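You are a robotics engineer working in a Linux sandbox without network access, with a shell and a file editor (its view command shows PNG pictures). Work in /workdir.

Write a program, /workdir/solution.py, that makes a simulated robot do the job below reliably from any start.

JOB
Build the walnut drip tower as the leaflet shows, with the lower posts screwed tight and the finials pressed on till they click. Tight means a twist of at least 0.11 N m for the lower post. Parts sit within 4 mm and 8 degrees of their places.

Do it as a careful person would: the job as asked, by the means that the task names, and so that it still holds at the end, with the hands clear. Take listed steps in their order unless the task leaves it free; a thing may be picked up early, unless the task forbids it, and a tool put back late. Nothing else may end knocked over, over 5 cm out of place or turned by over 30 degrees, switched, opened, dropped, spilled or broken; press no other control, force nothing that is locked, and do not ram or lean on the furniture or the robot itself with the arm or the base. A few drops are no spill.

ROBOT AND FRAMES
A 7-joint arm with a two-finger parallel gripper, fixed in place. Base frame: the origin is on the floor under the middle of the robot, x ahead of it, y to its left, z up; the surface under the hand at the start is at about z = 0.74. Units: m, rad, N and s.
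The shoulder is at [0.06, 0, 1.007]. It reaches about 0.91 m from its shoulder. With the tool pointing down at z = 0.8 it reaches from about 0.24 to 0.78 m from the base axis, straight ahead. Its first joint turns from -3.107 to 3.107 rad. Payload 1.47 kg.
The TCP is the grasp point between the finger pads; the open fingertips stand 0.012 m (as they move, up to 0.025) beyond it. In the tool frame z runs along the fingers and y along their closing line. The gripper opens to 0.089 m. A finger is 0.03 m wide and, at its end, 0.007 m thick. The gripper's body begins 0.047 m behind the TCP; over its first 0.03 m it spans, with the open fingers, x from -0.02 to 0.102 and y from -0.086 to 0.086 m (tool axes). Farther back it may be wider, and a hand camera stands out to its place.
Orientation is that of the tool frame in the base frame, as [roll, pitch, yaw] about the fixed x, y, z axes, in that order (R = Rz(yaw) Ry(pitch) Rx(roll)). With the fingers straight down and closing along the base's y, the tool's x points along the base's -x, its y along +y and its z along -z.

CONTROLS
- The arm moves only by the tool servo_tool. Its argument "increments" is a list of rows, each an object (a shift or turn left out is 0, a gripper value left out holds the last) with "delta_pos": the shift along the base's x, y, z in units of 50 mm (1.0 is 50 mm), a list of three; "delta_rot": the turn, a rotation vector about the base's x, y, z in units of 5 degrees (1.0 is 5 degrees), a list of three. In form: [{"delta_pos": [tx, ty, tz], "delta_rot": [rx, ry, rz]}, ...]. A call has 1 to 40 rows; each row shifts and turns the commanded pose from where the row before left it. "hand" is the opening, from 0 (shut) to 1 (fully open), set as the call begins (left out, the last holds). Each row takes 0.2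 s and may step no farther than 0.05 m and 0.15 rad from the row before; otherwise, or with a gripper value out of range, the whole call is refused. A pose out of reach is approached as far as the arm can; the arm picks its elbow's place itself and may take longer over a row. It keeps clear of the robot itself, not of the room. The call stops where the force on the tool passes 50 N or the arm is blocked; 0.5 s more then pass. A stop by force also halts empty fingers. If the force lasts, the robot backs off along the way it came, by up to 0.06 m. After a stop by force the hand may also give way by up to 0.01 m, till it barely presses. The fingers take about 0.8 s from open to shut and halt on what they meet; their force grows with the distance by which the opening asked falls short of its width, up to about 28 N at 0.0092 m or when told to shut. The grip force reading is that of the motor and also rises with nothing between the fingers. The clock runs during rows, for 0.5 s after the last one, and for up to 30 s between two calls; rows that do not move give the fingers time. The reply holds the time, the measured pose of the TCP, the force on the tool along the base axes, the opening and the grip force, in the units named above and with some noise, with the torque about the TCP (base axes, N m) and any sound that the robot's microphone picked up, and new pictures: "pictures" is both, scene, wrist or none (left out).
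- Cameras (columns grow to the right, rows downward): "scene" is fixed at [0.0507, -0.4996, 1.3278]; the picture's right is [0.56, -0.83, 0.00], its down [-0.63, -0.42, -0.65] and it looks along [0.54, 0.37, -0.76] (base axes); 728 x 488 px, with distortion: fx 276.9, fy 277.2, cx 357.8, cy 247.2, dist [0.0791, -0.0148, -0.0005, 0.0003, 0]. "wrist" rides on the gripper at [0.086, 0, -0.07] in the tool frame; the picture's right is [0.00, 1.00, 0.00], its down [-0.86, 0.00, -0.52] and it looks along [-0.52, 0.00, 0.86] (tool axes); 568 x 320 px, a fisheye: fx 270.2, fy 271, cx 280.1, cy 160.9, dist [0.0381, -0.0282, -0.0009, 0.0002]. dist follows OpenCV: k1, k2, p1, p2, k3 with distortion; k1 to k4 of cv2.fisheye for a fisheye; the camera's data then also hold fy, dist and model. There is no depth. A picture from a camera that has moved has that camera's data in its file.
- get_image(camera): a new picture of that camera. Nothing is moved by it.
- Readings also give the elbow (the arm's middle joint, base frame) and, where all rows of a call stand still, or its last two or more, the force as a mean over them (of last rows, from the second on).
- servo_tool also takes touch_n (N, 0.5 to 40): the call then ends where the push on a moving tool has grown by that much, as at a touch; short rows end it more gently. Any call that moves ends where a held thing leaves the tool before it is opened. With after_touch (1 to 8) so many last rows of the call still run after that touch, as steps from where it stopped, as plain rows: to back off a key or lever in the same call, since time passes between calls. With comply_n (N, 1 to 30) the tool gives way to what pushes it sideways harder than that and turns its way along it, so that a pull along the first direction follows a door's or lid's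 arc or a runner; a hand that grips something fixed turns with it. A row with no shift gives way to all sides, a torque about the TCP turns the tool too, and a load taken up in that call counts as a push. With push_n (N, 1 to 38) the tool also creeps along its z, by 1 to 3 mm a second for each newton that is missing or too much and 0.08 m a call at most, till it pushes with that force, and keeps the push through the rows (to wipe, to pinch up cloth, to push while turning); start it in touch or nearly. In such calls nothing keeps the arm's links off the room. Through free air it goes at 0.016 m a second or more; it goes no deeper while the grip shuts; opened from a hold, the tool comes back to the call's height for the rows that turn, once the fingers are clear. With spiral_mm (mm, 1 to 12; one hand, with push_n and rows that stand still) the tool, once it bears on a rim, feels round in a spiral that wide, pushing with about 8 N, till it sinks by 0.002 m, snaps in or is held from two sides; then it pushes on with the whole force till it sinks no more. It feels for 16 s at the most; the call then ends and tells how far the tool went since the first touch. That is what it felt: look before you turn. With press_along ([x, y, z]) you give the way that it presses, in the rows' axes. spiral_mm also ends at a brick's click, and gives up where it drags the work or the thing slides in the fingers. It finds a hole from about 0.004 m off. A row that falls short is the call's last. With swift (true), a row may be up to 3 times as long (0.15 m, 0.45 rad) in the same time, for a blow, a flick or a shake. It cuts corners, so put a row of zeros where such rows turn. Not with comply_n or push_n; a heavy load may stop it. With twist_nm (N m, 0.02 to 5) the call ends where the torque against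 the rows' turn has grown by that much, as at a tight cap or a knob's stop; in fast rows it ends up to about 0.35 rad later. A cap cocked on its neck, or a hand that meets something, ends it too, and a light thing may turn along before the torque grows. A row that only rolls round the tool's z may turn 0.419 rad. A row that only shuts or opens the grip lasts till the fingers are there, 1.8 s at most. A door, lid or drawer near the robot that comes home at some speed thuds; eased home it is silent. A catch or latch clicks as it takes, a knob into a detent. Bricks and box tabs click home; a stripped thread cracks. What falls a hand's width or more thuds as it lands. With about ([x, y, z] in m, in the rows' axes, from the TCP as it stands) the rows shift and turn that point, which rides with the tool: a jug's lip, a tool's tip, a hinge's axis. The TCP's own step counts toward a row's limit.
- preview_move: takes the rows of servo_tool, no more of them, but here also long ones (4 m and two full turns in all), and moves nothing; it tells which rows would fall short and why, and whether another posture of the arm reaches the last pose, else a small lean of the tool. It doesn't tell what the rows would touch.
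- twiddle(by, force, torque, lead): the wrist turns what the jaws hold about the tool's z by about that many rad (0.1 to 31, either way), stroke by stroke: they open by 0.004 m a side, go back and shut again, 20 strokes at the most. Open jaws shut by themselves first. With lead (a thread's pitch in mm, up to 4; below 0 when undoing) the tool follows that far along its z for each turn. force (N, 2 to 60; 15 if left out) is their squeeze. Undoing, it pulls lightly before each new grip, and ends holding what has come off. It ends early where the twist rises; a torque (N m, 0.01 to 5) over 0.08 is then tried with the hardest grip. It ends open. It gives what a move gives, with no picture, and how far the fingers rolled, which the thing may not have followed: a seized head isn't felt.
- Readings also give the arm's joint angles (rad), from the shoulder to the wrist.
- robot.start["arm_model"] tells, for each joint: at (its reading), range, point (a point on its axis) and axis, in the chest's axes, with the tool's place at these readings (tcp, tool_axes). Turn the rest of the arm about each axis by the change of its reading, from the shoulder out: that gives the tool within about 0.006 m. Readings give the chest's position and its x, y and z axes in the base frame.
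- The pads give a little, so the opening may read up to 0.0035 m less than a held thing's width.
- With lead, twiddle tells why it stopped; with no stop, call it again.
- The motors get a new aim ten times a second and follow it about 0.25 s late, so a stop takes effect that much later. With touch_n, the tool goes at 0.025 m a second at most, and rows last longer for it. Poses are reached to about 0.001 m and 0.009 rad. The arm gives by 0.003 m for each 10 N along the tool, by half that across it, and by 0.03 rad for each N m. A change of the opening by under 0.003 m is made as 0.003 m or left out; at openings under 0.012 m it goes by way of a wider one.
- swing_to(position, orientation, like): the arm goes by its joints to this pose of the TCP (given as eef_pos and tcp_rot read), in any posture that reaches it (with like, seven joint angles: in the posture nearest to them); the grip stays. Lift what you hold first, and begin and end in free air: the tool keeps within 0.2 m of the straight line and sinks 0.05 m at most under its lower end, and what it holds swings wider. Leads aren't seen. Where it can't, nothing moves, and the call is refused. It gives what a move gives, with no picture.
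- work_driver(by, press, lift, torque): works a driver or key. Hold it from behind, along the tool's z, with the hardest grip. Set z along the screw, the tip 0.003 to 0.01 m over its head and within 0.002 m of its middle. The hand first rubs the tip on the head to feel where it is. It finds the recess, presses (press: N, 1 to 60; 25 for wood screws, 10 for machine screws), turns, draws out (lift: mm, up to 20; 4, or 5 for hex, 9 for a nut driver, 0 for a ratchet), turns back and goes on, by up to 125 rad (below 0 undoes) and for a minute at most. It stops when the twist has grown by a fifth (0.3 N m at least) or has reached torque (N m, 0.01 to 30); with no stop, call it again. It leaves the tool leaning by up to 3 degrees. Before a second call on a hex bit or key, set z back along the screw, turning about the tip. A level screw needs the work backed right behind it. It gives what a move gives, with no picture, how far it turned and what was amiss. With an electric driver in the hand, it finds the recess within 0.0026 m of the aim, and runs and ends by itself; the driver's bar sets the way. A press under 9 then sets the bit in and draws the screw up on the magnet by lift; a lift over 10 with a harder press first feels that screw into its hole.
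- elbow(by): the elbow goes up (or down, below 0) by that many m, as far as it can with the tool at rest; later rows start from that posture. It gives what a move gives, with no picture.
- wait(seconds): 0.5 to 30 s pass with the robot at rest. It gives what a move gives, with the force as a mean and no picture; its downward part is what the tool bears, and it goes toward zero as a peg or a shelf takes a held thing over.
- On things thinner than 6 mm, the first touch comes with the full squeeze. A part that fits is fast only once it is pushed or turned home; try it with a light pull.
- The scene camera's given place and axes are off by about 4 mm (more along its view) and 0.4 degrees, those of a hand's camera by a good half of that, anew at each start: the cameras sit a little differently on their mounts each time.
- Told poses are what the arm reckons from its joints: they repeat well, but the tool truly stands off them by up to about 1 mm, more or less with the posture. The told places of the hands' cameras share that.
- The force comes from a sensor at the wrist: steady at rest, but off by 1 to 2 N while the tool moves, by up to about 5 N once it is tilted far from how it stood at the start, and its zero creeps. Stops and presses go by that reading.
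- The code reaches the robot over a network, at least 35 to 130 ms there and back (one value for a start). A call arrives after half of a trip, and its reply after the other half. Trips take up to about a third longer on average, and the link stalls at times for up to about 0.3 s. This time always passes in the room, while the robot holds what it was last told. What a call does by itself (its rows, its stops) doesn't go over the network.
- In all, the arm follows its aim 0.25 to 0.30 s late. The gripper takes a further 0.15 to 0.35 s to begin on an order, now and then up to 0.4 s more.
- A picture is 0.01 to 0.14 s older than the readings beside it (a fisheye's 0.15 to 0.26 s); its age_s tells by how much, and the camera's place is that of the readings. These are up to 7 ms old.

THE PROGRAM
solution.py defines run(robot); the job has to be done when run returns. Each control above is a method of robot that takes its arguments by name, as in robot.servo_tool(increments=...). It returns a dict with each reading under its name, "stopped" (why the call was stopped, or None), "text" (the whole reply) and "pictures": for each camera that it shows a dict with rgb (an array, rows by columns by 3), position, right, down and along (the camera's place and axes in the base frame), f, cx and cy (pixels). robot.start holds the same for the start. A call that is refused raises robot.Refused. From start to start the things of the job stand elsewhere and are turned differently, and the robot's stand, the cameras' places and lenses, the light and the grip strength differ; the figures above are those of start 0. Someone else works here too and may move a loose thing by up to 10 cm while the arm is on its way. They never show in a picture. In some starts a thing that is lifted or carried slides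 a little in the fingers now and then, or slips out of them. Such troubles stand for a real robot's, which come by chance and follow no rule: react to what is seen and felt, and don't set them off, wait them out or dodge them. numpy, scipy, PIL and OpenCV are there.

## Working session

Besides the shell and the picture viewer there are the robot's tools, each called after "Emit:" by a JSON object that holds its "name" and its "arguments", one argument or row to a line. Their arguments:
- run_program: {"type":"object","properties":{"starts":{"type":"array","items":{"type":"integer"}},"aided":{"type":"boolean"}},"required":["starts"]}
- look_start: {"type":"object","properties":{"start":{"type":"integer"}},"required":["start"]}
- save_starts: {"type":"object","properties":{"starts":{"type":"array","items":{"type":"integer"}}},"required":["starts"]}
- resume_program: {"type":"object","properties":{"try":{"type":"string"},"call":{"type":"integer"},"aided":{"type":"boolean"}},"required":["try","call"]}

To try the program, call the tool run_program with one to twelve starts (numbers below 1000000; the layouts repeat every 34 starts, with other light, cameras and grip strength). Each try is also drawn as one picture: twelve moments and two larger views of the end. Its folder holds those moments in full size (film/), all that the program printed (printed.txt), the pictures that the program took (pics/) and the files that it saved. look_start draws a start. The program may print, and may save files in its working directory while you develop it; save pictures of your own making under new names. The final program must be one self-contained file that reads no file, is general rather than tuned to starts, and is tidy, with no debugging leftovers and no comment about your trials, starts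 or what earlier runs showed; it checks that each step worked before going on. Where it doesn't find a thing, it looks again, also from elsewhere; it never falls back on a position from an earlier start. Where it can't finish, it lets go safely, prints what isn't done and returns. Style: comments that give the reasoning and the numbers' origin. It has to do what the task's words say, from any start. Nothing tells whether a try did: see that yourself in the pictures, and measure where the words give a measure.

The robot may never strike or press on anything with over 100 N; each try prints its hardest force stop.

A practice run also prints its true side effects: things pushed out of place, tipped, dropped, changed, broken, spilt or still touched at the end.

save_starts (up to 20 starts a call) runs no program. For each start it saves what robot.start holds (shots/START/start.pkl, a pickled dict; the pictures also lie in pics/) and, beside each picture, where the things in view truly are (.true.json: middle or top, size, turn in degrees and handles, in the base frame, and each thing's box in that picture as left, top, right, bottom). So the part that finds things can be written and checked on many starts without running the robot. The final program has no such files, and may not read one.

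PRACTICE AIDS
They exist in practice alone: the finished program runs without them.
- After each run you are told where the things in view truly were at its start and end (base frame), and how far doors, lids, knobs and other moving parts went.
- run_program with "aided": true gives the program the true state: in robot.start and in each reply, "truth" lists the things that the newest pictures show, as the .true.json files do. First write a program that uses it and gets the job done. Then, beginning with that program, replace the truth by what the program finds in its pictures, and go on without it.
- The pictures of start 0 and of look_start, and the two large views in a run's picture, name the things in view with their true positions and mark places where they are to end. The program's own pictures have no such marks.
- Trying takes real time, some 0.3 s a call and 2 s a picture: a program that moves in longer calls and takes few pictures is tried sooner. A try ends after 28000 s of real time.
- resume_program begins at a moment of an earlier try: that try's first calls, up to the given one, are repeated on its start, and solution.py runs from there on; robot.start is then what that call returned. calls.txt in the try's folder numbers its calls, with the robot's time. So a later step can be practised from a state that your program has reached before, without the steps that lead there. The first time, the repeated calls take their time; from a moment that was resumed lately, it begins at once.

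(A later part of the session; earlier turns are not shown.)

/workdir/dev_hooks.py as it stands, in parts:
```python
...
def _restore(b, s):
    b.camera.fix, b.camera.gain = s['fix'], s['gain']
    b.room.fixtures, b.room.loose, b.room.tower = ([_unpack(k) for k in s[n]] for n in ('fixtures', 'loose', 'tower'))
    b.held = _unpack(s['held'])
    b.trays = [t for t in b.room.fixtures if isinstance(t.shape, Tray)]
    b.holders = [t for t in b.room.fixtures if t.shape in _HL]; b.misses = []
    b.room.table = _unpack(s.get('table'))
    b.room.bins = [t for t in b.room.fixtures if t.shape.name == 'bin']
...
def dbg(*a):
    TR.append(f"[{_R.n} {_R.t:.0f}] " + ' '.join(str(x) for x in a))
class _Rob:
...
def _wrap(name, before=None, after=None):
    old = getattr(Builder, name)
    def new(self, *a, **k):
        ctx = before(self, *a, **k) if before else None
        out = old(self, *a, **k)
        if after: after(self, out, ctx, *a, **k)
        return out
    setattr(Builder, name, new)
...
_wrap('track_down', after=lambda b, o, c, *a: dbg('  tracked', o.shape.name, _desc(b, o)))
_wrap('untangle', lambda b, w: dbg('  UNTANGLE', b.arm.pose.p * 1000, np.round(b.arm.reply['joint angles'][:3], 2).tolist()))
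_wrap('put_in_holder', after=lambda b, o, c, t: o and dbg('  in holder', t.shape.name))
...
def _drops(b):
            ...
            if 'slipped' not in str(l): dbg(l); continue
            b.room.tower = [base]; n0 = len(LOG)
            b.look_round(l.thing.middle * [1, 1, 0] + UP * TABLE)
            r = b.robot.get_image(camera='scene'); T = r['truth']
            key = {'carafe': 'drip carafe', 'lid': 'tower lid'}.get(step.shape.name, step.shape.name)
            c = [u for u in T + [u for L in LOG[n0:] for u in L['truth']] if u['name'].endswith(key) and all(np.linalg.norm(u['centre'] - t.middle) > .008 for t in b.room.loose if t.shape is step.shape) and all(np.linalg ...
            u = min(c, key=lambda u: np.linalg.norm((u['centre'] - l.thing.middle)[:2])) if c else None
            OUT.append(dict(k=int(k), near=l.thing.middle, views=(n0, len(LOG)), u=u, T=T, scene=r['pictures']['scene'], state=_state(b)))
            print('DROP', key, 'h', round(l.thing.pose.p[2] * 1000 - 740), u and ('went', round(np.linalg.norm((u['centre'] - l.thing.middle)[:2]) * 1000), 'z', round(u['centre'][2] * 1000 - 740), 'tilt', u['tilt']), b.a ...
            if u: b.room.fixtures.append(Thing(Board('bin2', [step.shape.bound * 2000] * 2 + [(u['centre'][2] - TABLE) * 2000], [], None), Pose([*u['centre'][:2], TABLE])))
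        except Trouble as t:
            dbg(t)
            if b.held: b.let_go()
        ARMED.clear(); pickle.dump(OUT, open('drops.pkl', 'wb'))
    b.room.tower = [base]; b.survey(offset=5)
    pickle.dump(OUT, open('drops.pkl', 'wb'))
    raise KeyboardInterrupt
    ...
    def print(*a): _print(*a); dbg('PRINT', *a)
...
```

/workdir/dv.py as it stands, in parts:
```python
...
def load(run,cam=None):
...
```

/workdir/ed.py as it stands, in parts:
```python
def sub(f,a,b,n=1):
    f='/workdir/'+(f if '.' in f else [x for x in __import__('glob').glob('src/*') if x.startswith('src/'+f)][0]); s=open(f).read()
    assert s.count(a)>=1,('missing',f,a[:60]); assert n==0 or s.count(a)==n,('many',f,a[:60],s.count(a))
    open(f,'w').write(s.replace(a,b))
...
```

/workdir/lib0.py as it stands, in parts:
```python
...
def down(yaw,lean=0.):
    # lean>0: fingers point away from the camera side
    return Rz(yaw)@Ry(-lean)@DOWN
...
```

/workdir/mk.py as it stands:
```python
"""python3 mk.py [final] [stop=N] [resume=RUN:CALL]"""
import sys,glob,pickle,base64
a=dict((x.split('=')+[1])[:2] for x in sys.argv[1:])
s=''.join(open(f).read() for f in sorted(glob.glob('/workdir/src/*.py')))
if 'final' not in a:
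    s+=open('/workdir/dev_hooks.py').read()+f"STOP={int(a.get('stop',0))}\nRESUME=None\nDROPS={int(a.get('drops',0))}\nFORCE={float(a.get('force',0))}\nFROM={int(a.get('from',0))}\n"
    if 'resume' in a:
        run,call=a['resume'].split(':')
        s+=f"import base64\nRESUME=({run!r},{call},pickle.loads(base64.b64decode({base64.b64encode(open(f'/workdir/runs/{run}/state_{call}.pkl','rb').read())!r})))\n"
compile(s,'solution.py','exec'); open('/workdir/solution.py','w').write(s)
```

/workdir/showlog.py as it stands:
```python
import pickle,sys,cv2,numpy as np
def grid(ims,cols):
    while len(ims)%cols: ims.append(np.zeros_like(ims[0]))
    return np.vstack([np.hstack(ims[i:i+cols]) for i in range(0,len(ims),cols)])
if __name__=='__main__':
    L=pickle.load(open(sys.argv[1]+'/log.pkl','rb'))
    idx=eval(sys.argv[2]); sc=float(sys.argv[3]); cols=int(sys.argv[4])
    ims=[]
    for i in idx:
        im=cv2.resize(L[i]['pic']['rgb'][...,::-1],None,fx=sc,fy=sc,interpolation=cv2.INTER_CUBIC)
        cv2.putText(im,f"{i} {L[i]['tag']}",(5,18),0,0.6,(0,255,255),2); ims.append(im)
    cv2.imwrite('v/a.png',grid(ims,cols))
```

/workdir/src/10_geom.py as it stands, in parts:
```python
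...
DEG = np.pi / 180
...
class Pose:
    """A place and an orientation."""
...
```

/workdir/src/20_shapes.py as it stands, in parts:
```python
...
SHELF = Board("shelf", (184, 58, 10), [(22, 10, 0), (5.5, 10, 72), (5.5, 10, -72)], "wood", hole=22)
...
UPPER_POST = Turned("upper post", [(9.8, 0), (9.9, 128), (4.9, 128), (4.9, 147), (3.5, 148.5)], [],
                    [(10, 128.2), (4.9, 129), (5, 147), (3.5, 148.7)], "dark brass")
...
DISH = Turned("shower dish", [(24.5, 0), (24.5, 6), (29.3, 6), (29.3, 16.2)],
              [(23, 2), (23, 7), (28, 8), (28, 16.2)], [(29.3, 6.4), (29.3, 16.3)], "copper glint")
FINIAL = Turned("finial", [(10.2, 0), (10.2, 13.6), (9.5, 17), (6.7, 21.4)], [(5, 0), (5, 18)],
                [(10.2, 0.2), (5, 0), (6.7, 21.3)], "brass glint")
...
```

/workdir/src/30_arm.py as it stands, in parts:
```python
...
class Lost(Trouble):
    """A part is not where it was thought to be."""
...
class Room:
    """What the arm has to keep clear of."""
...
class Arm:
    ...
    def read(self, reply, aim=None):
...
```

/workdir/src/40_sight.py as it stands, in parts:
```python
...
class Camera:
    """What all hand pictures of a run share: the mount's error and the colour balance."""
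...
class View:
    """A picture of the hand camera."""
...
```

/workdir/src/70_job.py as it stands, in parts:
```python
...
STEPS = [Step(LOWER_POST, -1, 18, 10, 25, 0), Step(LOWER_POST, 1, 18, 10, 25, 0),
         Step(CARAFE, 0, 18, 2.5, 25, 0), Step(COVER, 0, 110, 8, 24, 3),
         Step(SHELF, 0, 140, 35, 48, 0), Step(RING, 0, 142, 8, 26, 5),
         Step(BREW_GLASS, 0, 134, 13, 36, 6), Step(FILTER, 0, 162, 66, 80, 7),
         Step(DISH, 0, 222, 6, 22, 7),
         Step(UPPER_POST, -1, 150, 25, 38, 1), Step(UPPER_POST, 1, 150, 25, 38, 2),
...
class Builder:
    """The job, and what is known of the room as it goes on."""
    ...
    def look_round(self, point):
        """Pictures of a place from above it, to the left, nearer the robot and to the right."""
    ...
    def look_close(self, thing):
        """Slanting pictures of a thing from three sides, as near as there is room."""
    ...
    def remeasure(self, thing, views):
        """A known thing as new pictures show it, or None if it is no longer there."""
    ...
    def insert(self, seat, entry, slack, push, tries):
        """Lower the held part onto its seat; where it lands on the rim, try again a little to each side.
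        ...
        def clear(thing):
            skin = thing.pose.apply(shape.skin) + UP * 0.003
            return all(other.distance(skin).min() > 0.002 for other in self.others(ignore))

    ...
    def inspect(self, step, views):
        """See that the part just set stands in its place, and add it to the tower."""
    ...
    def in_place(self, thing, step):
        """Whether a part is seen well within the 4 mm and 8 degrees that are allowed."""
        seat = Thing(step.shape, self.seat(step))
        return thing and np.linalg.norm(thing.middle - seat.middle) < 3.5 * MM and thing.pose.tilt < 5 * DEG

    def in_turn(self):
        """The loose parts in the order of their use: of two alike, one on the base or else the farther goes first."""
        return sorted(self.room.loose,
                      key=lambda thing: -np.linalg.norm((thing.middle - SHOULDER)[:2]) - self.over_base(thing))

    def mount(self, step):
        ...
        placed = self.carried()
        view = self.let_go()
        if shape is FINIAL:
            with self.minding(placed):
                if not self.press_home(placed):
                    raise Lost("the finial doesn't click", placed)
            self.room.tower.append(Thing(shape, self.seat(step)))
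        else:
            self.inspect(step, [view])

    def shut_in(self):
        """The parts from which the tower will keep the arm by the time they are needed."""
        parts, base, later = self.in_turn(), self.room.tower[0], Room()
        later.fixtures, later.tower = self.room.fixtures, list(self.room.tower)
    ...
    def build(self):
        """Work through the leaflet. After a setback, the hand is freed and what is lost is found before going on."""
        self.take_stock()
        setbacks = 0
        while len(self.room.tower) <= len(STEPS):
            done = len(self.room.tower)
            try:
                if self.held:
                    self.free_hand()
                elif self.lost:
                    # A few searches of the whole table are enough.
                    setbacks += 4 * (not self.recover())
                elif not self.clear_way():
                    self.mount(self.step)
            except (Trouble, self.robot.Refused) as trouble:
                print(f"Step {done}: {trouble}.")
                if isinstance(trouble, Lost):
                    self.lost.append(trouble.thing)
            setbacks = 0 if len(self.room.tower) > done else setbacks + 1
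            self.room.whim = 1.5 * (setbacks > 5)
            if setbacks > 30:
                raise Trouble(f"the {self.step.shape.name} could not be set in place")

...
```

```bash
cd /workdir; cat runs/037_start131/printed.txt
```

```text
spiral [-0.4 -0.5] [ 536 -144  -72] [ 537 -144 -120] -> [1 1 0 0]
wall   [-0.2  1.2] [ 537 -143  -72] [ 537 -144 -119] -> [0 0 0 0]
spiral [0.1 0.4] [ 537 -143  -72] [ 537 -144 -118] -> [0 0 0 0]
wall   [1.8 1.1] [ 539 -142  -72] [ 538 -143 -117] -> [0 0 0 0]
spiral [0. 0.] [ 537 -144  -72] [ 538 -143 -117] -> [0 0 0 0]
wall   [1.6 1.2] [ 538 -142  -72] [ 538 -143 -118] -> [0 0 0 0]
spiral [ 0.  -0.3] [ 536 -143  -72] [ 537 -143 -117] -> [0 0 0 0]
wall   [-0.1  1.2] [ 537 -143  -72] [ 537 -143 -117] -> [0 1 0 0]
spiral [-0.5 -0.2] [ 537 -144  -71] [ 537 -143 -116] -> [0 0 0 0]
wall   [1.5 1.4] [ 538 -142  -72] [ 537 -143 -117] -> [0 0 0 0]
spiral [0.5 0. ] [ 537 -143  -72] [ 537 -143 -117] -> [0 0 0 0]
wall   [-0.3 -1.7] [ 536 -144  -71] [ 537 -144 -117] -> [0 0 0 0]
spiral [0.  0.3] [ 536 -143  -71] [ 537 -144 -116] -> [0 0 0 0]
wall   [ 1.5 -0.5] [ 538 -144  -71] [ 537 -144 -116] -> [0 0 0 0]
spiral [ 0.  -0.1] [ 536 -143  -72] [ 536 -144 -117] -> [0 0 1 0]
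wall   [-1.3  1.6] [ 537 -143  -71] [ 536 -144 -116] -> [0 0 0 0]
spiral [0.5 0.1] [ 538 -144  -71] [ 537 -144 -116] -> [0 0 0 0]
wall   [-2.1  0.1] [ 536 -144  -71] [ 537 -144 -116] -> [0 1 0 0]
spiral [-0.2 -0.6] [ 538 -144  -71] [ 537 -144 -116] -> [0 0 0 0]
wall   [ 0.4 -1.9] [ 538 -145  -72] [ 538 -144 -117] -> [0 0 0 0]
spiral [-0.1 -0.7] [ 537 -144  -72] [ 538 -144 -117] -> [0 0 0 0]
wall   [-1.8 -0.1] [ 537 -144  -72] [ 537 -144 -117] -> [0 0 0 0]
spiral [0.1 0.3] [ 539 -144  -72] [ 538 -144 -117] -> [0 0 0 0]
wall   [1.2 0.6] [ 539 -143  -72] [ 538 -144 -117] -> [-1  0 -7  0]
spiral [0.1 0. ] [ 538 -144  -79] [ 538 -144 -117] -> [0 0 0 0]
wall   [ 1.7 -1.4] [ 538 -144  -79] [ 538 -144 -117] -> [0 0 0 0]
spiral [ 0.  -0.5] [ 537 -144  -79] [ 538 -144 -117] -> [0 0 0 0]
wall   [ 1.4 -1.7] [ 538 -145  -79] [ 537 -144 -117] -> [0 0 0 0]
spiral [0.2 0.2] [ 537 -144  -79] [ 537 -144 -118] -> [0 1 0 0]
wall   [-1.1 -0.1] [ 537 -144  -79] [ 537 -144 -118] -> [0 0 0 0]
spiral [ 0.4 -0.8] [ 538 -144  -78] [ 537 -144 -118] -> [0 0 0 0]
wall   [ 1.9 -1.4] [ 538 -145  -77] [ 538 -144 -118] -> [0 1 0 0]
spiral [ 0.4 -0.2] [ 537 -144  -77] [ 537 -144 -119] -> [0 0 0 0]
wall   [-1.4 -1.1] [ 536 -145  -74] [ 537 -144 -119] -> [0 0 0 0]
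spiral [-0.4 -0.2] [ 538 -144  -74] [ 537 -144 -119] -> [0 1 0 1]
wall   [-1.8  0. ] [ 537 -144  -73] [ 538 -144 -118] -> [0 0 0 0]
spiral [ 0.6 -0.2] [ 539 -144  -73] [ 538 -144 -118] -> [-1 -1 -5  0]
wall   [-2.2 -0.3] [ 537 -145  -76] [ 538 -144 -119] -> [0 1 0 0]
spiral [ 0.4 -0.2] [ 539 -144  -76] [ 538 -144 -119] -> [-1  0  5  0]
wall   [1.3 1.2] [ 539 -143  -72] [ 539 -144 -119] -> [0 0 0 0]
spiral [ 0.5 -0.1] [ 539 -144  -72] [ 538 -144 -118] -> [0 0 0 0]
wall   [-2.1  0.3] [ 537 -144  -72] [ 538 -144 -117] -> [0 0 0 0]
spiral [ 0.  -0.5] [ 539 -145  -71] [ 538 -144 -116] -> [0 1 0 0]
wall   [ 1.  -1.4] [ 539 -144  -72] [ 538 -144 -117] -> [0 0 0 0]
spiral [-0.7 -0.2] [ 537 -144  -72] [ 538 -144 -117] -> [0 0 0 0]
wall   [-1.8 -0.5] [ 537 -145  -72] [ 538 -144 -117] -> [0 1 0 0]
spiral [0.  0.1] [ 539 -144  -72] [ 538 -144 -117] -> [0 0 0 0]
wall   [-1.6  1.8] [ 538 -143  -72] [ 538 -144 -117] -> [0 0 0 0]
```

```bash
cd /workdir; cp /tmp/solution_v7.py solution.py; cat src/40_sight.py
```

```text
# ---------------------------------------------------------------- pictures

class Camera:
    """What all hand pictures of a run share: the mount's error and the colour balance."""

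    def __init__(self):
        self.fix = np.zeros(6)
        self.gain = np.ones(3, np.float32)


class View:
    """A picture of the hand camera."""
    ZOOM = 2            # the edge field has this many cells to a pixel

    def __init__(self, camera, picture, hand, width):
        self.camera, self.picture, self.hand, self.width = camera, picture, hand, width
        self.told = Pose(picture["position"], np.column_stack([picture[k] for k in ("right", "down", "along")]))
        self.rgb = picture["rgb"]
        # The square root evens out the grain and gives dark parts their due.
        self.tone = 16 * np.sqrt(self.rgb + np.float32(8))
        self.clear, self.purpose, self.fields = self.clear_pixels(), None, None
        self.grain = np.median(abs(self.tensor())[self.clear > 0])

    def lens(self, fix=None):
        fix = self.camera.fix if fix is None else fix
        return self.told @ Pose(fix[:3], turn(fix[3:]))

    def project(self, points, lens=None):
        x, y, z = np.moveaxis((lens or self.lens()).local(points), -1, 0)
        picture, r = self.picture, np.hypot(x, y) + 1e-12
        t = np.minimum(np.arctan2(r, z), 1.4)
        scale = t * np.polyval([*picture["dist"][::-1], 1], t * t) / r
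        return np.stack([picture["cx"] + picture["f"] * scale * x, picture["cy"] + picture["fy"] * scale * y], -1)

    def clear_pixels(self):
        """The pixels that show the room: inside the image circle and not on a finger."""
        rows, columns = self.rgb.shape[:2]
        clear = np.zeros((rows, columns), np.uint8)
        cv2.circle(clear, (int(self.picture["cx"]), int(self.picture["cy"])), int(1.04 * self.picture["f"]), 1, -1)
        for block in finger_blocks(self.width):
            outline = cv2.convexHull(self.project(self.hand.apply(block)).astype(np.int32))
            cv2.fillConvexPoly(clear, outline, 0)
        return cv2.erode(clear, np.ones((5, 5), np.uint8), borderValue=0)

    def at(self, image, uv, how=cv2.INTER_LINEAR):
        uv = uv.astype(np.float32)
        if uv.ndim == 2:
            return cv2.remap(image, uv[None], None, how)[0]
        return cv2.remap(image, uv, None, how)

    def shows(self, uv):
        return self.at(self.clear, uv, cv2.INTER_NEAREST) > 0

    def colours(self, uv):
        return self.at(self.rgb, uv) * self.camera.gain

    def tensor(self):
        """The squared gradient as a complex number, so with twice its direction."""
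        smooth = cv2.GaussianBlur(self.tone, None, 0.6)
        return ((cv2.Scharr(smooth, -1, 1, 0) + 1j * cv2.Scharr(smooth, -1, 0, 1)) ** 2).mean(-1) / 32 ** 2

    def field(self, tint, blur):
        """For finding a part of this colour: the edges, blurred by some pixels, and where the colour shows.

        An edge's strength saturates, so that weak ones count too; glass makes
        none but weak ones. The doubled direction makes light-to-dark and
        dark-to-light alike, and lets grain and cloth average out.
        """
        if (tint, blur) != self.purpose:
            edges = self.tensor()
            square = abs(edges)
            edges *= self.clear / (square + 3 * self.grain)
            if tint == "glass":
                edges *= faintness(np.sqrt(ndimage.maximum_filter(square, 3)))
            edges = ndimage.gaussian_filter(np.dstack([edges.real, edges.imag]) * 127, (blur, blur, 0))
            edges = cv2.resize(edges, None, fx=self.ZOOM, fy=self.ZOOM)
            mask = self.clear * tinted(self.rgb * self.camera.gain, tint)
            self.purpose = tint, blur
            self.fields = np.rint(edges).astype(np.int8), np.kron(mask, np.ones((self.ZOOM,) * 2, np.uint8))
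        return self.fields


def faintness(slope):
    """1 for an edge that glass could make, falling to 0 for stronger ones."""
    return 1 / (1 + (slope / 13) ** 4)


def finger_blocks(width):
    """The fingers and their links as convex sets of corners in the tool frame, for masking pictures."""
    tip, pad = tip_depth(width), width / 2
    sections = [(0.015, pad, pad + 0.007, tip), (0.015, pad, pad + 0.013, tip - 0.03),
                (0.016, pad, pad + 0.024, tip - 0.04), (0.018, 0, 0.055, -0.065), (0.03, 0, 0.06, -0.09)]
    return [np.array([(x, side * y, z) for half, inner, outer, z in pair for x in (-half, 0, half)
                      for y in np.linspace(inner, outer, 3)])
            for side in (-1, 1) for pair in zip(sections, sections[1:])]


# Colours, with the table balanced to TABLE_GREEN, as bounds on
# brightness, log(red / green) and log(green / blue).
TABLE_GREEN = np.float32([100, 125, 100])
TINTS = {"table": [(45, -0.32, 0.14), (200, -0.16, 0.32)],
         "tray": [(30, -0.26, -0.12), (190, -0.08, 0.09)],
         "wood": [(20, 0.10, 0.18), (170, 0.42, 0.72)],
         "white": [(125, -0.14, 0.0), (500, 0.06, 0.28)],
         "dark": [(0, -0.30, -0.10), (92, 0.08, 0.30)],
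         "sheen": [(60, -0.09, 0.06), (150, 0.02, 0.15)],
         "holder": [(0, -0.45, -0.35), (125, -0.05, 0.12)],
         "glass": [(60, -0.22, 0.06), (500, 0.0, 0.20)],
         "stone": [(60, -0.10, 0.08), (500, 0.08, 0.34)],
         "glint": [(215, -0.25, 0.10), (500, 0.30, 1.00)],
         "any": [(0, -9, -9), (999, 9, 9)],
         "copper": [(30, 0.08, 0.22), (500, 1.20, 1.20)],
         "brass": [(25, -0.10, 0.42), (500, 0.30, 3.00)]}


def tinted(colours, tint):
    """Which colours have the tint, or one of several that it names."""
    logs = np.log(colours + 1)
    marks = np.stack([colours.mean(-1), logs[..., 0] - logs[..., 1], logs[..., 1] - logs[..., 2]], -1)
    return np.any([((marks >= TINTS[name][0]) & (marks <= TINTS[name][1])).all(-1) for name in tint.split()], 0)


def tint_of(thing):
    """Standing glass takes any colour from behind it; lying, it shows as a pale veil."""
    return "any" if thing.shape.colour == "glass" and thing.pose.tilt < 0.3 else thing.shape.colour


def hidden(points, eye, blockers):
    """Which points lie behind one of the opaque blockers, seen from the eye."""
    rays, behind = unit(eye - points), np.zeros(len(points), bool)
    for thing in blockers:
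        if thing.shape.colour in ("glass", None):
            continue
        bound, offset = thing.shape.bound, thing.middle - points
        along = (offset * rays).sum(1)
        near = np.flatnonzero((along > -bound) & ((offset ** 2).sum(1) - along ** 2 < bound ** 2) & ~behind)
        if len(near):
            steps = np.maximum(along[near] - bound, 1.5 * MM)[:, None] + np.arange(0, 2 * bound, 2.5 * MM)
            inside = thing.distance(points[near, None] + steps[..., None] * rays[near, None])
            behind[near] = inside.min(1) < -0.6 * MM
    return behind


def outline(things, view, others=()):
    """The points of the things' edges that a picture should show, and their tangents."""
    eye, edges = view.lens().p, []
    for thing in things:
        points, tangents = thing.shape.contour(thing.pose.local(eye))
        if tint_of(thing) == "glass":
            # Of a lying glass, only the edges on the near side and on the near end show.
            facing = unit(thing.pose.local(eye) - points) * (points - thing.shape.middle)
            near = (facing[:, :2].sum(1) > -0.15 * np.hypot(*points.T[:2])) | (facing[:, 2] > 0)
            points, tangents = points[near], tangents[near]
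        edges.append((thing.pose.apply(points), tangents @ thing.pose.R.T))
    points, tangents = joined(edges)
    keep = view.shows(view.project(points))
    keep[keep] = ~hidden(points[keep], eye, [*things, *others])
    return points[keep], tangents[keep]


def find_edges(view, points, tangents, reach, glass):
    """The picture's edges within reach (pixels) across an outline: places, normals, weights, offsets."""
    uv = view.project(points)
    along = unit(view.project(points + 1e-4 * tangents) - uv)
    normal = along[:, ::-1] * [1, -1]
    steps = np.arange(-reach - 2, reach + 2.01, 0.25)
    across = uv[:, None] + steps[:, None] * normal[:, None]
    strips = [view.at(view.tone, across + side * along[:, None], cv2.INTER_CUBIC) for side in (-1, 0, 1)]
    slope = np.linalg.norm(ndimage.gaussian_filter1d(sum(strips) / 3, 2.2, axis=1, order=1), axis=2) * 4
    askew = np.linalg.norm(ndimage.gaussian_filter1d(strips[2] - strips[0], 2.2, axis=1), axis=2) / 2
    peak = (slope >= np.roll(slope, 1, 1)) & (slope > np.roll(slope, -1, 1)) & (abs(steps) <= reach)
    strength = peak * view.shows(across) * slope ** 2 / (slope ** 2 + 4 * askew ** 2 + 4 * view.grain)
    if glass:
        strength *= 0.3 + 0.7 * faintness(slope)
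    best = np.clip((strength * np.exp(-(steps / reach) ** 2)).argmax(1), 1, len(steps) - 2)
    rows = np.arange(len(uv))
    a, b, c = (slope[rows, best + k] for k in (-1, 0, 1))
    offset = steps[best] + 0.25 * np.clip(0.5 * (a - c) / np.minimum(a - 2 * b + c, -1e-6), -1, 1)
    return uv + offset[:, None] * normal, normal, strength[rows, best], offset


def fit(things, views, spread, others=(), reaches=(4, 3, 2, 1.5, 1.2), mount=None, pivot=None):
    """Move the things as one so that their outlines meet the pictures' edges.

    spread holds how far they may be off: three shifts and three turns in the frame
    of pivot, or else about the first one's middle. With mount, a like spread for
    the camera, its error is found as well. Returns the moved things, and the
    share of their outlines that then lies on edges.
    """
    camera, pivot = views[0].camera, pivot or Pose(things[0].middle)
    glass = tint_of(things[0]) == "glass"
    sigma = np.r_[spread, np.zeros(6) if mount is None else mount]
    free, x, told = np.flatnonzero(sigma), np.zeros(12), camera.fix

    def motion(x):
        return pivot @ Pose(x[:3], turn(x[3:6])) @ pivot.inverse()

    def sightings(reach):
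        moved = [Thing(thing.shape, motion(x) @ thing.pose) for thing in things]
        seen = []
        for view in views:
            points, tangents = outline(moved, view, others)
            if len(points):
                seen.append((view, motion(x).local(points), *find_edges(view, points, tangents, reach, glass)))
        return moved, seen

    def misses(x):
        move = motion(x)
        return np.concatenate([((view.project(move.apply(points), view.lens(told + x[6:])) - uv) * normal).sum(1)
                               for view, points, uv, normal, _, _ in seen])

    for reach in reaches:
        _, seen = sightings(reach)
        if not seen:
            return things, 0.0
        strength = np.concatenate([s[4] for s in seen])
        miss = misses(x)
        slopes = np.column_stack([(misses(x + np.eye(12)[k] * sigma[k] * 0.01) - miss) / 0.01 for k in free])
        step = np.zeros(len(free))
        for _ in range(4):
            # Neighbouring points err alike, so each counts as if it were a whole pixel unsure.
            weight = strength / (1 + ((miss + slopes @ step) / (0.35 * reach)) ** 2)
            step = -np.linalg.solve(slopes.T @ (weight[:, None] * slopes) + np.eye(len(free)),
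                                    slopes.T @ (weight * miss) + x[free] / sigma[free])
        x[free] += step * sigma[free]
        camera.fix = told + x[6:]
    moved, seen = sightings(1.2)
    hits = [strength * np.exp(-offset ** 2) for *_, strength, offset in seen]
    return moved, sum(h.sum() for h in hits) / (sum(map(len, hits)) + 10)


def best_views(views, point, count):
    """The pictures that show a point largest and most squarely."""
    def merit(view):
        around = point + 0.025 * np.array([(0, 0, 0), (1, 0, 0), (-1, 0, 0), (0, 1, 0), (0, -1, 0)])
        line_of_sight = view.told.p - point
        return view.shows(view.project(around)).mean() * line_of_sight[2] / (line_of_sight @ line_of_sight)
    merits = np.array([merit(view) for view in views])
    return [views[k] for k in np.argsort(-merits)[:count] if merits[k] > max(0.3 * merits.max(), 0)]


def match(thing, views, offsets, blur=0):
    """How well a thing's outline and colour fit the pictures, for each of some small offsets."""
    def look_up(image, points):
        uv = view.project(points + MM * np.eye(4, 3, -1)[:, None])
        moved = uv[0] + np.tensordot(offsets / MM, uv[1:] - uv[0], 1)
        cells = ((moved + 0.5) * view.ZOOM).astype(np.int32)
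        rows = image.reshape(image.shape[0] * image.shape[1], -1)
        return rows.take(cells[..., 1] * image.shape[1] + cells[..., 0], 0, mode="clip").reshape(len(offsets), -1)

    edge_sum, colour_sum, count = np.zeros(len(offsets)), 0, 10
    for view in views:
        points, tangents = outline([thing], view)
        if len(points):
            edges, mask = view.field(tint_of(thing), blur)
            facing = -(unit(view.project(points + 1e-4 * tangents) - view.project(points)) @ [1, -1j]) ** 2
            edge_sum += look_up(edges, points) @ np.c_[facing.real, -facing.imag].astype(np.float32).ravel() / 127
            colour_sum += look_up(mask, thing.pose.apply(thing.shape.core[:50])).mean(1) * len(points)
            count += len(points)
    return edge_sum / count * (0.3 + 0.7 * (colour_sum / count) ** 2)
```

```bash
cd /workdir; sed -n 130,269p src/50_find.py; sed -n 1,40p src/10_geom.py; cat ov.py | head -40; grep -h -o "heard: [a-z ]*" runs/02[5-8]_*/trace.txt | sort | uniq -c
```

```text
        for view in views:
            uv = view.project(points)
            shown = view.shows(uv) & ~hidden(points, view.told.p, others)
            hits, count = hits + (tinted(view.colours(uv), tint) & shown).sum(), count + shown.sum()
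        return hits / count if count else 0.7 * (tint == shape.colour)

    shape = thing.shape
    if shape in (LOWER_POST, UPPER_POST):
        pin = np.outer(shape.height - np.arange(3, 16, 2) * MM, UP)
        right_end_up = 0.6 + share(pin, "brass glint") + 0.3 * (thing.pose.tilt < 0.1)
        return share(shape.core, shape.colour) * min(1.0, right_end_up)
    return share(shape.core, shape.colour)


def settle(thing, views, others=(), shift=0.004, lean=0.03):
    """Fit a thing that is roughly placed, and rate the result by its edges and its look."""
    near = best_views(views, thing.middle, 4)
    if not near:
        return Thing(thing.shape, thing.pose)
    (thing,), support = fit([thing], near, [shift] * 3 + [lean, lean, max(lean, 0.03)], others)
    colour = 1.0 if tint_of(thing) == "any" else colour_share(thing, near, others)
    # chance: the share of an outline that meets edges just anywhere. Glass is told by its gleam or veil.
    if tint_of(thing) == "any":
        chance, look = 0.34, min(1.0, gleam_share(thing, near, others) / 0.55)
    elif tint_of(thing) == "glass":
        chance, look = 0.17, min(1.0, veil_share(thing, near, others) / 0.75) ** 2 * min(1.0, colour / 0.65)
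    else:
        chance, look = 0.28, min(1.0, colour / 0.9) ** 2
    # Shade and glare spoil the look, but from close by, edges that fit far better than by chance are proof enough.
    if np.mean([np.linalg.norm(view.told.p - thing.middle) for view in near]) < 0.27:
        look = max(look, np.clip((support - chance) / 0.12, 0, 1) * min(1.0, colour / 0.35) ** 2)
    return Thing(thing.shape, thing.pose, support * look)


def footing(thing, others):
    """How likely a pose is: 1 where the thing just touches something, less where it floats, 0 where it is sunk in."""
    skin = thing.pose.apply(thing.shape.skin)
    # Things without a colour are modelled only roughly: they may bear a part, but don't rule it out.
    gaps = [max(other.distance(skin).min(), -1 if other.shape.colour else 0) for other in others]
    gap = min(gaps + [skin[:, 2].min() - TABLE])
    return 0.8 + 0.2 * np.exp(-(gap / 0.004) ** 2) if gap > 0 else np.exp(-(gap / 0.007) ** 2)


def polish(thing, views, others):
    """The best fit near that of a fallen thing. A fit sticks to the edges it first meets, so other leans are tried."""
    def refit(swing, lean=0.12):
        middle = Pose(best.pose.apply(np.median(thing.shape.core[:, 2]) * UP))
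        guess = Thing(thing.shape, middle.nudged(np.r_[0, 0, 0, swing]) @ middle.inverse() @ best.pose)
        offsets = lattice(0.008, 0.002, np.arange(-8, 9, 4) * MM)
        guess.place(guess.pose.shifted(offsets[match(guess, near, offsets, 1).argmax()]))
        return rated(guess, lean)

    def rated(guess, lean):
        guess = settle(guess, views, others, 0.003, lean)
        return Thing(guess.shape, guess.pose, guess.rating * footing(guess, others))

    best, near = rated(thing, 0.12), best_views(views, thing.middle, 4)
    if not near:
        return best
    for _ in range(4):
        step = min(0.007 / thing.shape.bound, 0.4)
        across = heading(bearing(best.pose.axis) + np.pi / 2)
        swings = [axis * side * step for axis in (across, cross(across, best.pose.axis)) for side in (-1, 1)]
        swings += [0 * UP] + [axis * np.pi for axis in (across, UP) if thing.shape.round]
        better = max(map(refit, swings), key=lambda trial: trial.rating)
        best, gain = max(best, better, key=lambda trial: trial.rating), better.rating - best.rating
        if gain < 0.01:
            break
    # If standing or lying flat fits about as well, that is the likelier.
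    to_flat = np.pi / 2 * round(best.pose.tilt * 2 / np.pi) - best.pose.tilt
    flat = refit(heading(bearing(best.pose.axis) + np.pi / 2) * to_flat, 0.004)
    return flat if flat.rating > 0.95 * best.rating else best


def search(shape, views, spots, tilts, others, possible):
    """The best possible fits of a shape that rests near one of the spots, each with its rating.

    Without tilts it is taken to stand there. With them it has fallen, and may lie up to 2 cm higher on other things.
    """
    offsets, blur = (lattice(0.024, 0.004, (0, 0.009, 0.018)), 2) if tilts else (lattice(0.024, 0.002), 0)
    # From one yaw to the next, the ends move by about 8 mm.
    attitudes = [(tilt, yaw) for tilt in np.array(tilts or [0]) * DEG for yaw in
                 np.linspace(0, 2 * np.pi, int(1 + np.sin(tilt) * max(12, 2 * np.pi * shape.bound / 0.009)), False)]
    guesses = []
    for spot in spots:
        near = best_views(views, spot + UP * min(shape.radius, shape.height / 2), 3)
        if not shape.round:
            # A board's round middle is found first, then the way it is turned.
            score = match(Thing(shape.hub, Pose(spot)), near, offsets, blur / 2)
            for yaw in np.arange(0, np.pi, 3 * DEG) if score.max() > 0.06 else ():
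                thing = resting(shape, 0, yaw, spot + offsets[score.argmax()])
                guesses.append((match(thing, near, np.zeros((1, 3)), blur)[0], thing))
            continue
        for tilt, yaw in attitudes:
            thing = resting(shape, tilt, yaw, spot)
            score = match(thing, near, offsets, blur)
            guesses.append((score.max(), Thing(shape, thing.pose.shifted(offsets[score.argmax()]))))
    found, tried = [], []
    for _, guess in sorted(guesses, key=lambda guess: -guess[0]):
        if len(tried) < (30 if tilts else 10) and possible(guess) and not any(
                np.linalg.norm(guess.middle - old.middle) < 0.012
                and angle_between(guess.pose.axis, old.pose.axis) < 0.4 for old in tried):
            tried.append(guess)
            found.append(settle(guess, views, others, lean=0.15 if tilts else 0.03))
    found.sort(key=lambda thing: -thing.rating)
    if tilts:
        found = [polish(thing, views, others) for thing in found[:4]]
    return sorted(filter(possible, found), key=lambda thing: -thing.rating)


def measure_hold(view, held):
    """How a part sits in the fingers: as expected, or else slid and swung between the pads.

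    Poses are in the tool frame. Returns the pose, and whether the part has slid.
    """
    hand, shape = view.hand, held.shape
    pinch = hand @ Pose([0, 0, tip_depth(view.width) - 0.005])
    expected = Thing(shape, hand @ held.pose)
    (kept,), support = fit([expected], [view], [0.0007, 0.0006, 0.0005, 0.005, 0.008, 0.005], pivot=pinch)
    across = hand.R[:, 1]
    down = unit(across * across[2] - UP)
    steps = np.arange(-4, 4.1, 0.5) * MM
    offsets = np.array([down * d + cross(down, across) * s for d in steps for s in steps[3:-3]])
    guesses = []
    for slide, swing in product((0, 0.008, 0.016, 0.024), np.arange(-24, 25, 2) * DEG):
        pose = (pinch.nudged(np.r_[down * slide, across * swing]) @ pinch.inverse()) @ expected.pose
        # Of poses that look alike, the one that asks for the least sideways creep and swing is the likeliest.
        likelihood = 1 - 30 * abs(offsets @ cross(down, across)) - 0.25 * abs(swing)
        score = match(Thing(shape, pose), [view], offsets) * likelihood
        guesses.append((score.max(), Thing(shape, pose.shifted(offsets[score.argmax()]))))
    fits = [fit([guess], [view], [0.001, 0.0006, 0.002, 0.005, 0.03, 0.005], pivot=pinch)
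            for _, guess in sorted(guesses, key=lambda guess: -guess[0])[:4]]
    (moved,), better = max(fits, key=lambda result: result[1])
    # One picture hardly tells a shift along its line of sight, so any creep but a downward one needs clear proof.
    shift = (moved.pose @ expected.pose.inverse()).apply(pinch.p) - pinch.p
    creep = abs(shift @ cross(down, across)) + max(-shift @ down, 0)
    ends = np.array([0 * UP, shape.height * UP])
    slid = (better > support + 0.01 + 30 * creep
            and np.linalg.norm(moved.pose.apply(ends) - kept.pose.apply(ends), axis=1).max() > 1.5 * MM)
    return hand.inverse() @ (moved if slid else kept).pose, slid
"""Build the walnut drip tower.

The hand camera surveys the table, and every part is found by fitting a model of
its outline to the pictures' edges. Then the leaflet's steps are taken in turn:
choose a grasp and a free way, look again from close by, take the part, see how
it sits in the fingers, lower it onto its seat by touch, and inspect the result.
A part that has been moved or has slipped is searched for and taken anew.

Lengths are in m and angles in rad, except in tables that name another unit.
"""
from collections import namedtuple
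from contextlib import contextmanager, suppress
from functools import lru_cache
from itertools import islice, product

import cv2
import numpy as np
from scipy import ndimage
from scipy.sparse.csgraph import dijkstra
from scipy.spatial.transform import Rotation

MM = 0.001
DEG = np.pi / 180
UP = np.array([0.0, 0.0, 1.0])
CHANCE = np.random.default_rng(0)       # varies the second try at anything


# ---------------------------------------------------------------- geometry

def unit(v):
    v = np.asarray(v, float)
    return v / (np.linalg.norm(v, axis=-1, keepdims=True) + 1e-12)


def cross(a, b):
    return np.array([a[1] * b[2] - a[2] * b[1], a[2] * b[0] - a[0] * b[2], a[0] * b[1] - a[1] * b[0]])


def turn(vector):
    """The rotation matrix of a rotation vector."""
exec(open('/workdir/dv.py').read())
def crop(v,p,r=60,s=5,things=(),others=()):
    uv=v.project(np.array([p]))[0]
    im=big(v,s)
    if things:
        im2=im.copy()
        pts,_=outline(list(things),v,others); dots(im2,v.project(pts),s,(0,0,255),1)
    x,y=int(uv[0]*s),int(uv[1]*s); R=r*s
    def c(im):
        im=np.pad(im,((R,R),(R,R),(0,0))); 
        return im[max(y,0):max(y,0)+2*R,max(x,0):max(x,0)+2*R]
    return c(im2) if things else c(im)
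def hs(ims):
    H=max(i.shape[0] for i in ims)
    return np.hstack([np.pad(i,((0,H-i.shape[0]),(0,4),(0,0))) for i in ims])
def vs(ims):
    H=max(i.shape[1] for i in ims)
    return np.vstack([np.pad(i,((0,4),(0,H-i.shape[1]),(0,0))) for i in ims])
def plane(v,o,u,w,ur,vr,res,tick=0.005,gain=1):
    U=np.arange(ur[0],ur[1],res);W=np.arange(vr[1],vr[0],-res)
    P=np.asarray(o)+U[None,:,None]*np.asarray(u)+W[:,None,None]*np.asarray(w)
    m=v.project(P).astype(np.float32)
    im=cv2.remap(v.picture['rgb'][...,::-1].copy(),m[...,0],m[...,1],cv2.INTER_CUBIC)
    im=np.clip(im*float(gain),0,255).astype(np.uint8)
    o2=im.copy()
    for t in np.arange(np.ceil(ur[0]/tick),ur[1]/tick):
        x=int(round((t*tick-ur[0])/res)); cv2.line(o2,(x,0),(x,im.shape[0]),(0,0,255) if t==0 else (255,255,0),1)
        if t%2==0:
            for q in (im,o2): cv2.putText(q,str(int(round(t*tick*1000))),(x+1,10),0,.35,(0,0,255))
    for t in np.arange(np.ceil(vr[0]/tick),vr[1]/tick):
        y=int(round((vr[1]-t*tick)/res)); cv2.line(o2,(0,y),(im.shape[1],y),(0,0,255) if t==0 else (255,255,0),1)
        if t%2==0:
            for q in (im,o2): cv2.putText(q,str(int(round(t*tick*1000))),(0,y-1),0,.35,(0,0,255))
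    return cv2.addWeighted(im,.8,o2,.2,0)
def side(v,o,w,h0,h1,res,axis=(0,0,1),**k):
    a=np.array(axis,float); u=unit(np.cross(np.array(o)-v.lens().p,a))
    return plane(v,o,u,a,(-w,w),(h0,h1),res,**k)
def top(v,o,w,res,h=None,**k): return plane(v,o,[1,0,0],[0,1,0],(-w,w),(-(h or w),h or w),res,**k)
      1 heard: pop
     46 heard: snap 
      1 heard: thud
      4 heard: thud 
```

```bash
cd /workdir; cat dv.py; cat > /tmp/dv1.py <<'E'
exec(open('/workdir/ov.py').read())
import glob,sys
for f in sorted(glob.glob('runs/028_*/log.pkl'))[:8]:
    L=pickle.load(open(f,'rb')); out={}
    for i,l in enumerate(L):
        n=len(l['state']['tower'])
        if n<10: continue
        if not(l['tag'].startswith('let_go<mount') or 'side_view<inspect' in l['tag']): continue
        out.setdefault(n if l['tag'].startswith('let_go') else n-1,[]).append(l)
    s=[]
    for n,ls in out.items():
        b=Builder.__new__(Builder); b.room=Room(); b.camera=Camera(); b.held=None
        _restore(b,ls[-1]['state'])
        vs_=[View(b.camera,dict(l['pic'],rgb=cv2.imdecode(l['jpg'],1)),Pose(l['p'],l['R']),l['w']) for l in ls]
        d=b.room.tower[9]
        seen=b.remeasure(d,vs_)
        s.append(f"{n}:{len(vs_)} "+(f"{seen.rating:.2f} {np.linalg.norm(seen.middle-d.middle)*1000:.1f} {seen.pose.tilt/DEG:.1f}" if seen else '-'))
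    print(f[9:17],' | '.join(s),flush=True)
E
python3 /tmp/dv1.py
```

```text
import pickle,glob,time,sys,json
for f in sorted(glob.glob('/workdir/src/[1-7]*.py')): exec(compile(open(f).read(),f,'exec'))
np.set_printoptions(precision=4,suppress=True,linewidth=200)
from showlog import grid
NAMES={'walnut tower base':BASE,'upper post':UPPER_POST,'lower post':LOWER_POST,'tower shelf':SHELF,'white seat ring':RING,'drip carafe':CARAFE,'carafe cover':COVER,'brew glass':BREW_GLASS,'stone filter':FILTER,'shower dish':DISH,'drip valve':VALVE,'water glass':WATER_GLASS,'tower lid':LID}
def load(run,cam=None):
    L=pickle.load(open(f'/workdir/runs/{run}/log.pkl','rb')); cam=cam or Camera()
    V=[View(cam,l['pic'],Pose(l['p'],l['R']),l['w']) for l in L]
    for v,l in zip(V,L): v.tag=l['tag']
    T=[]
    for l in L:
        for t in l.get('truth') or []:
            if not any(u['name']==t['name'] and np.linalg.norm(np.subtract(u['centre'],t['centre']))<.01 for u in T): T.append(t)
    return cam,V,T
def tthing(t):
    sh=NAMES.get(t['name'],FINIAL if 'finial' in t['name'] else None)
    if sh is None: return None
    return Thing(sh,Pose(np.array(t['centre'])-UP*t['size'][2]/2,turn(UP*t['yaw']*DEG)))
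def big(v,s=2): return cv2.resize(v.picture['rgb'][...,::-1],None,fx=s,fy=s,interpolation=cv2.INTER_CUBIC)
def dots(im,uv,s=2,c=(0,0,255),r=1):
    for u in uv:
        if abs(u).max()<3000: cv2.circle(im,tuple(np.round((u+.5)*s-.5).astype(int).tolist()),r,c,-1)
RUNS=['008_start%d'%s for s in (0,3,6,11,13,14,18,19)]
exec(open('/workdir/dev_hooks.py').read().split("LOG, TR =")[0])
np.set_printoptions(precision=2,suppress=True,linewidth=200)
def load2(run):
    L=pickle.load(open(f'/workdir/runs/{run}/log.pkl','rb')); cam=Camera(); cam.fix=L[-1]['state']['fix']; cam.gain=L[-1]['state']['gain']; V=[]
    for l in L:
        v=View(cam,dict(l['pic'],rgb=cv2.imdecode(l['jpg'],1)),Pose(l['p'],l['R']),l['w']); v.tag=l['tag']; v.n=l['n']; v.truth=l['truth']; v.state=l['state']; V.append(v)
    return cam,V
def st(v,k): return _unpack(v.state[k]) if k=='held' else [_unpack(x) for x in v.state[k]]
start101 9:1 0.63 0.8 1.0 | 10:2 0.64 0.8 0.6 | 11:2 0.59 2.8 1.7 | 12:2 0.59 2.2 0.2 | 13:1 0.41 2.2 0.7 | 14:1 0.56 1.8 2.1 | 15:2 0.53 0.7 1.0 | 16:2 0.36 2.4 0.7 | 17:2 - | 18:2 -
start103 9:1 0.70 0.7 0.9 | 10:2 0.69 1.1 1.0 | 11:2 0.65 1.1 0.7 | 12:2 0.57 1.1 2.1 | 13:1 0.60 1.5 1.9 | 14:1 - | 15:2 0.59 1.3 0.4 | 16:2 0.51 2.4 0.8 | 17:2 - | 18:2 -
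start105 9:1 0.64 1.3 1.0 | 10:2 0.56 1.5 0.2 | 11:2 0.58 1.1 0.9 | 12:2 0.57 2.0 0.6 | 13:1 0.27 0.9 0.7 | 14:1 - | 15:2 0.53 0.7 1.8 | 16:2 0.52 1.4 1.6 | 17:2 - | 18:2 -
start106 9:1 0.61 0.8 0.3 | 10:2 0.59 1.5 0.1 | 11:2 - | 12:2 0.51 3.8 1.8 | 13:1 - | 14:1 0.44 3.1 0.8 | 15:2 0.57 1.3 0.7 | 16:2 0.43 5.3 1.0 | 17:2 - | 18:2 -
start108 9:1 0.59 1.1 1.3 | 10:2 0.61 2.3 1.2 | 11:1 0.51 1.1 0.8 | 12:2 0.54 0.9 1.6 | 13:1 0.54 0.4 0.3 | 14:1 0.40 0.4 0.0 | 15:2 0.48 1.4 0.7 | 16:2 0.45 0.9 0.1 | 17:2 - | 18:1 -
start111 9:1 0.63 0.7 1.0 | 10:2 0.68 1.3 1.1 | 11:2 0.65 1.4 0.5 | 12:2 0.52 3.6 0.9 | 13:1 - | 14:1 0.54 2.5 1.1 | 15:2 0.53 1.6 0.8 | 16:2 0.47 1.7 0.6 | 17:2 - | 18:2 -
start112 9:1 0.62 1.0 0.9 | 10:2 0.60 0.2 1.8 | 11:2 0.62 0.7 1.4 | 12:2 0.56 2.8 1.3 | 13:1 0.43 1.8 0.7 | 14:1 - | 15:2 0.45 5.0 2.6 | 16:2 0.54 1.2 0.9 | 17:2 - | 18:2 -
start114 9:1 0.58 0.8 0.5 | 10:2 0.60 2.1 2.9 | 11:2 0.64 0.8 1.4 | 12:2 0.51 2.6 1.0 | 13:1 0.44 2.6 0.3 | 14:1 - | 15:2 0.49 3.5 0.8 | 16:2 0.48 0.9 0.1 | 17:2 - | 18:2 -
```

```bash
cd /workdir; cat ed.py; grep -h "heard" runs/028_*/trace.txt | head -3; grep -n "heard" src/*.py dev_hooks.py | cut -c1-170; grep -n "" runs/030_start120/calls.txt | sed -n '1p;$p'; cat runs/030_start120/printed.txt; ls runs/030_start120/pics | wc -l
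```

```text
def sub(f,a,b,n=1):
    f='/workdir/'+(f if '.' in f else [x for x in __import__('glob').glob('src/*') if x.startswith('src/'+f)][0]); s=open(f).read()
    assert s.count(a)>=1,('missing',f,a[:60]); assert n==0 or s.count(a)==n,('many',f,a[:60],s.count(a))
    open(f,'w').write(s.replace(a,b))
def span(f,a,z,b):
    f='/workdir/'+(f if '.' in f else [x for x in __import__('glob').glob('src/*') if x.startswith('src/'+f)][0]); s=open(f).read()
    i=s.index(a); j=s.index(z,i+1) if z else len(s)
    open(f,'w').write(s[:i]+b+s[j:])
[361 908]     servo_tool 1074.9 [-0.2  0.1  2.1] heard: snap / stopped in row 23: touch
[385 952]     servo_tool 1074.9 [-0.7  0.   1.4] heard: snap / stopped in row 20: touch
[426 1092]     servo_tool 1075.6 [-0.4  0.2  1.2] heard: snap / stopped in row 22: touch
src/30_arm.py:265:        self.robot, self.heard = robot, ""
src/30_arm.py:275:        self.heard += "".join(row for row in reply["text"].splitlines() if row.startswith("heard"))
src/70_job.py:733:            if "snap" not in self.arm.heard:
src/70_job.py:736:        return "snap" in self.arm.heard
src/70_job.py:810:        self.arm.heard = ""
dev_hooks.py:129:            b.take(plan); ARMED.append(1); b.arm.heard = ''
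dev_hooks.py:140:            print('DROP', key, 'h', round(l.thing.pose.p[2] * 1000 - 740), u and ('went', round(np.linalg.norm((u['centre'] - l.thing.middle)[:2]) * 1000
1:1 1.4 s servo_tool
759:759 1822.7 s servo_tool
Step 1: the brew glass isn't where it was.
Step 1: the brew glass isn't where it was.
Step 14: the finial doesn't click.
392
```

```bash
cd /workdir; cat > /tmp/e.py <<'E'
import sys; sys.path.insert(0,'/workdir')
from ed import *
sub('30','''        self.robot, self.heard = robot, ""
''','''        self.robot, self.heard = robot, set()
''')
sub('30','''        self.heard += "".join(row for row in reply["text"].splitlines() if row.startswith("heard"))
''','''        self.heard |= {sound for row in reply["text"].splitlines() if row.startswith("heard")
                       for sound in ("snap", "thud") if sound in row}
''')
sub('70','''        self.arm.heard = ""
''','''        self.arm.heard.discard("snap")
''')
sub('70','''    def in_turn(self):
''','''    def check_dish(self):
        """See that the dish is still in the brew glass: nothing holds it down, so a jar can make it hop out.

        It is looked at when something was heard to fall, and before the upper shelf bars the way to it.
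        """
        index = 1 + [step.shape for step in STEPS].index(DISH)
        later, fell = self.room.tower[index + 1:], "thud" in self.arm.heard
        self.arm.heard.discard("thud")
        if not later or not fell and self.step.shape is not SHELF:
            return
        dish, step = self.room.tower[index], STEPS[index - 1]
        views = self.look_close(dish)
        if not self.in_place(self.remeasure(dish, views), step):
            views += self.look_round(dish.middle)
        seen = self.remeasure(dish, views)
        if self.in_place(seen, step) or len(views) < 2:
            return
        if any(thing.shape is FINIAL for thing in later):
            print("Not in place, and out of reach under the upper shelf: shower dish")
            return
        # What came after the dish is taken off again, from the top down.
        del self.room.tower[index:]
        self.room.loose += later[::-1]
        self.room.doubtful.append(dish)
        raise Lost("the shower dish has left its place", dish)

    def in_turn(self):
''')
sub('70','''        else:
            self.inspect(step, [view])

    def shut_in''','''        else:
            self.inspect(step, [view])
        self.check_dish()

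    def shut_in''')
sub('70','''        setbacks = 0
        while len(self.room.tower) <= len(STEPS):
            done = len(self.room.tower)
''','''        setbacks, most = 0, 1
        while len(self.room.tower) <= len(STEPS):
            number = len(self.room.tower)
''')
sub('70','''                print(f"Step {done}: {trouble}.")''','''                print(f"Step {number}: {trouble}.")''')
sub('70','''            setbacks = 0 if len(self.room.tower) > done else setbacks + 1
''','''            setbacks = 0 if len(self.room.tower) > most else setbacks + 1
            most = max(most, len(self.room.tower))
''')
sub('70','''        if not later or not fell and self.step.shape is not SHELF:
''','''        if not later or not fell and [thing.shape for thing in later] != [UPPER_POST] * 2:
''')
sub('dev_hooks.py',"b.arm.heard = ''","b.arm.heard.clear()")
sub('dev_hooks.py',"b.arm.heard.replace('heard: ', '')","b.arm.heard")
sub('dev_hooks.py',"_wrap('untangle'","_wrap('check_dish', lambda b: dbg('  check dish', b.arm.heard))\n_wrap('untangle'")
E
python3 /tmp/e.py; python3 mk.py; cat tr.sh
```

```text
#!/bin/bash
# tr.sh RUN FROMPATTERN N [WORD]
grep -v "elbow" runs/$1/trace.txt | grep -v "refit\|grounded\|twiddle\|stopped in row.*touch\|grip " | sed -n "/$2/,\$p" | awk -v w="$4" '!/remeasure/ || /None/ || (w!="" && index($0,w))' | cut -c1-165 | head -$3
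```

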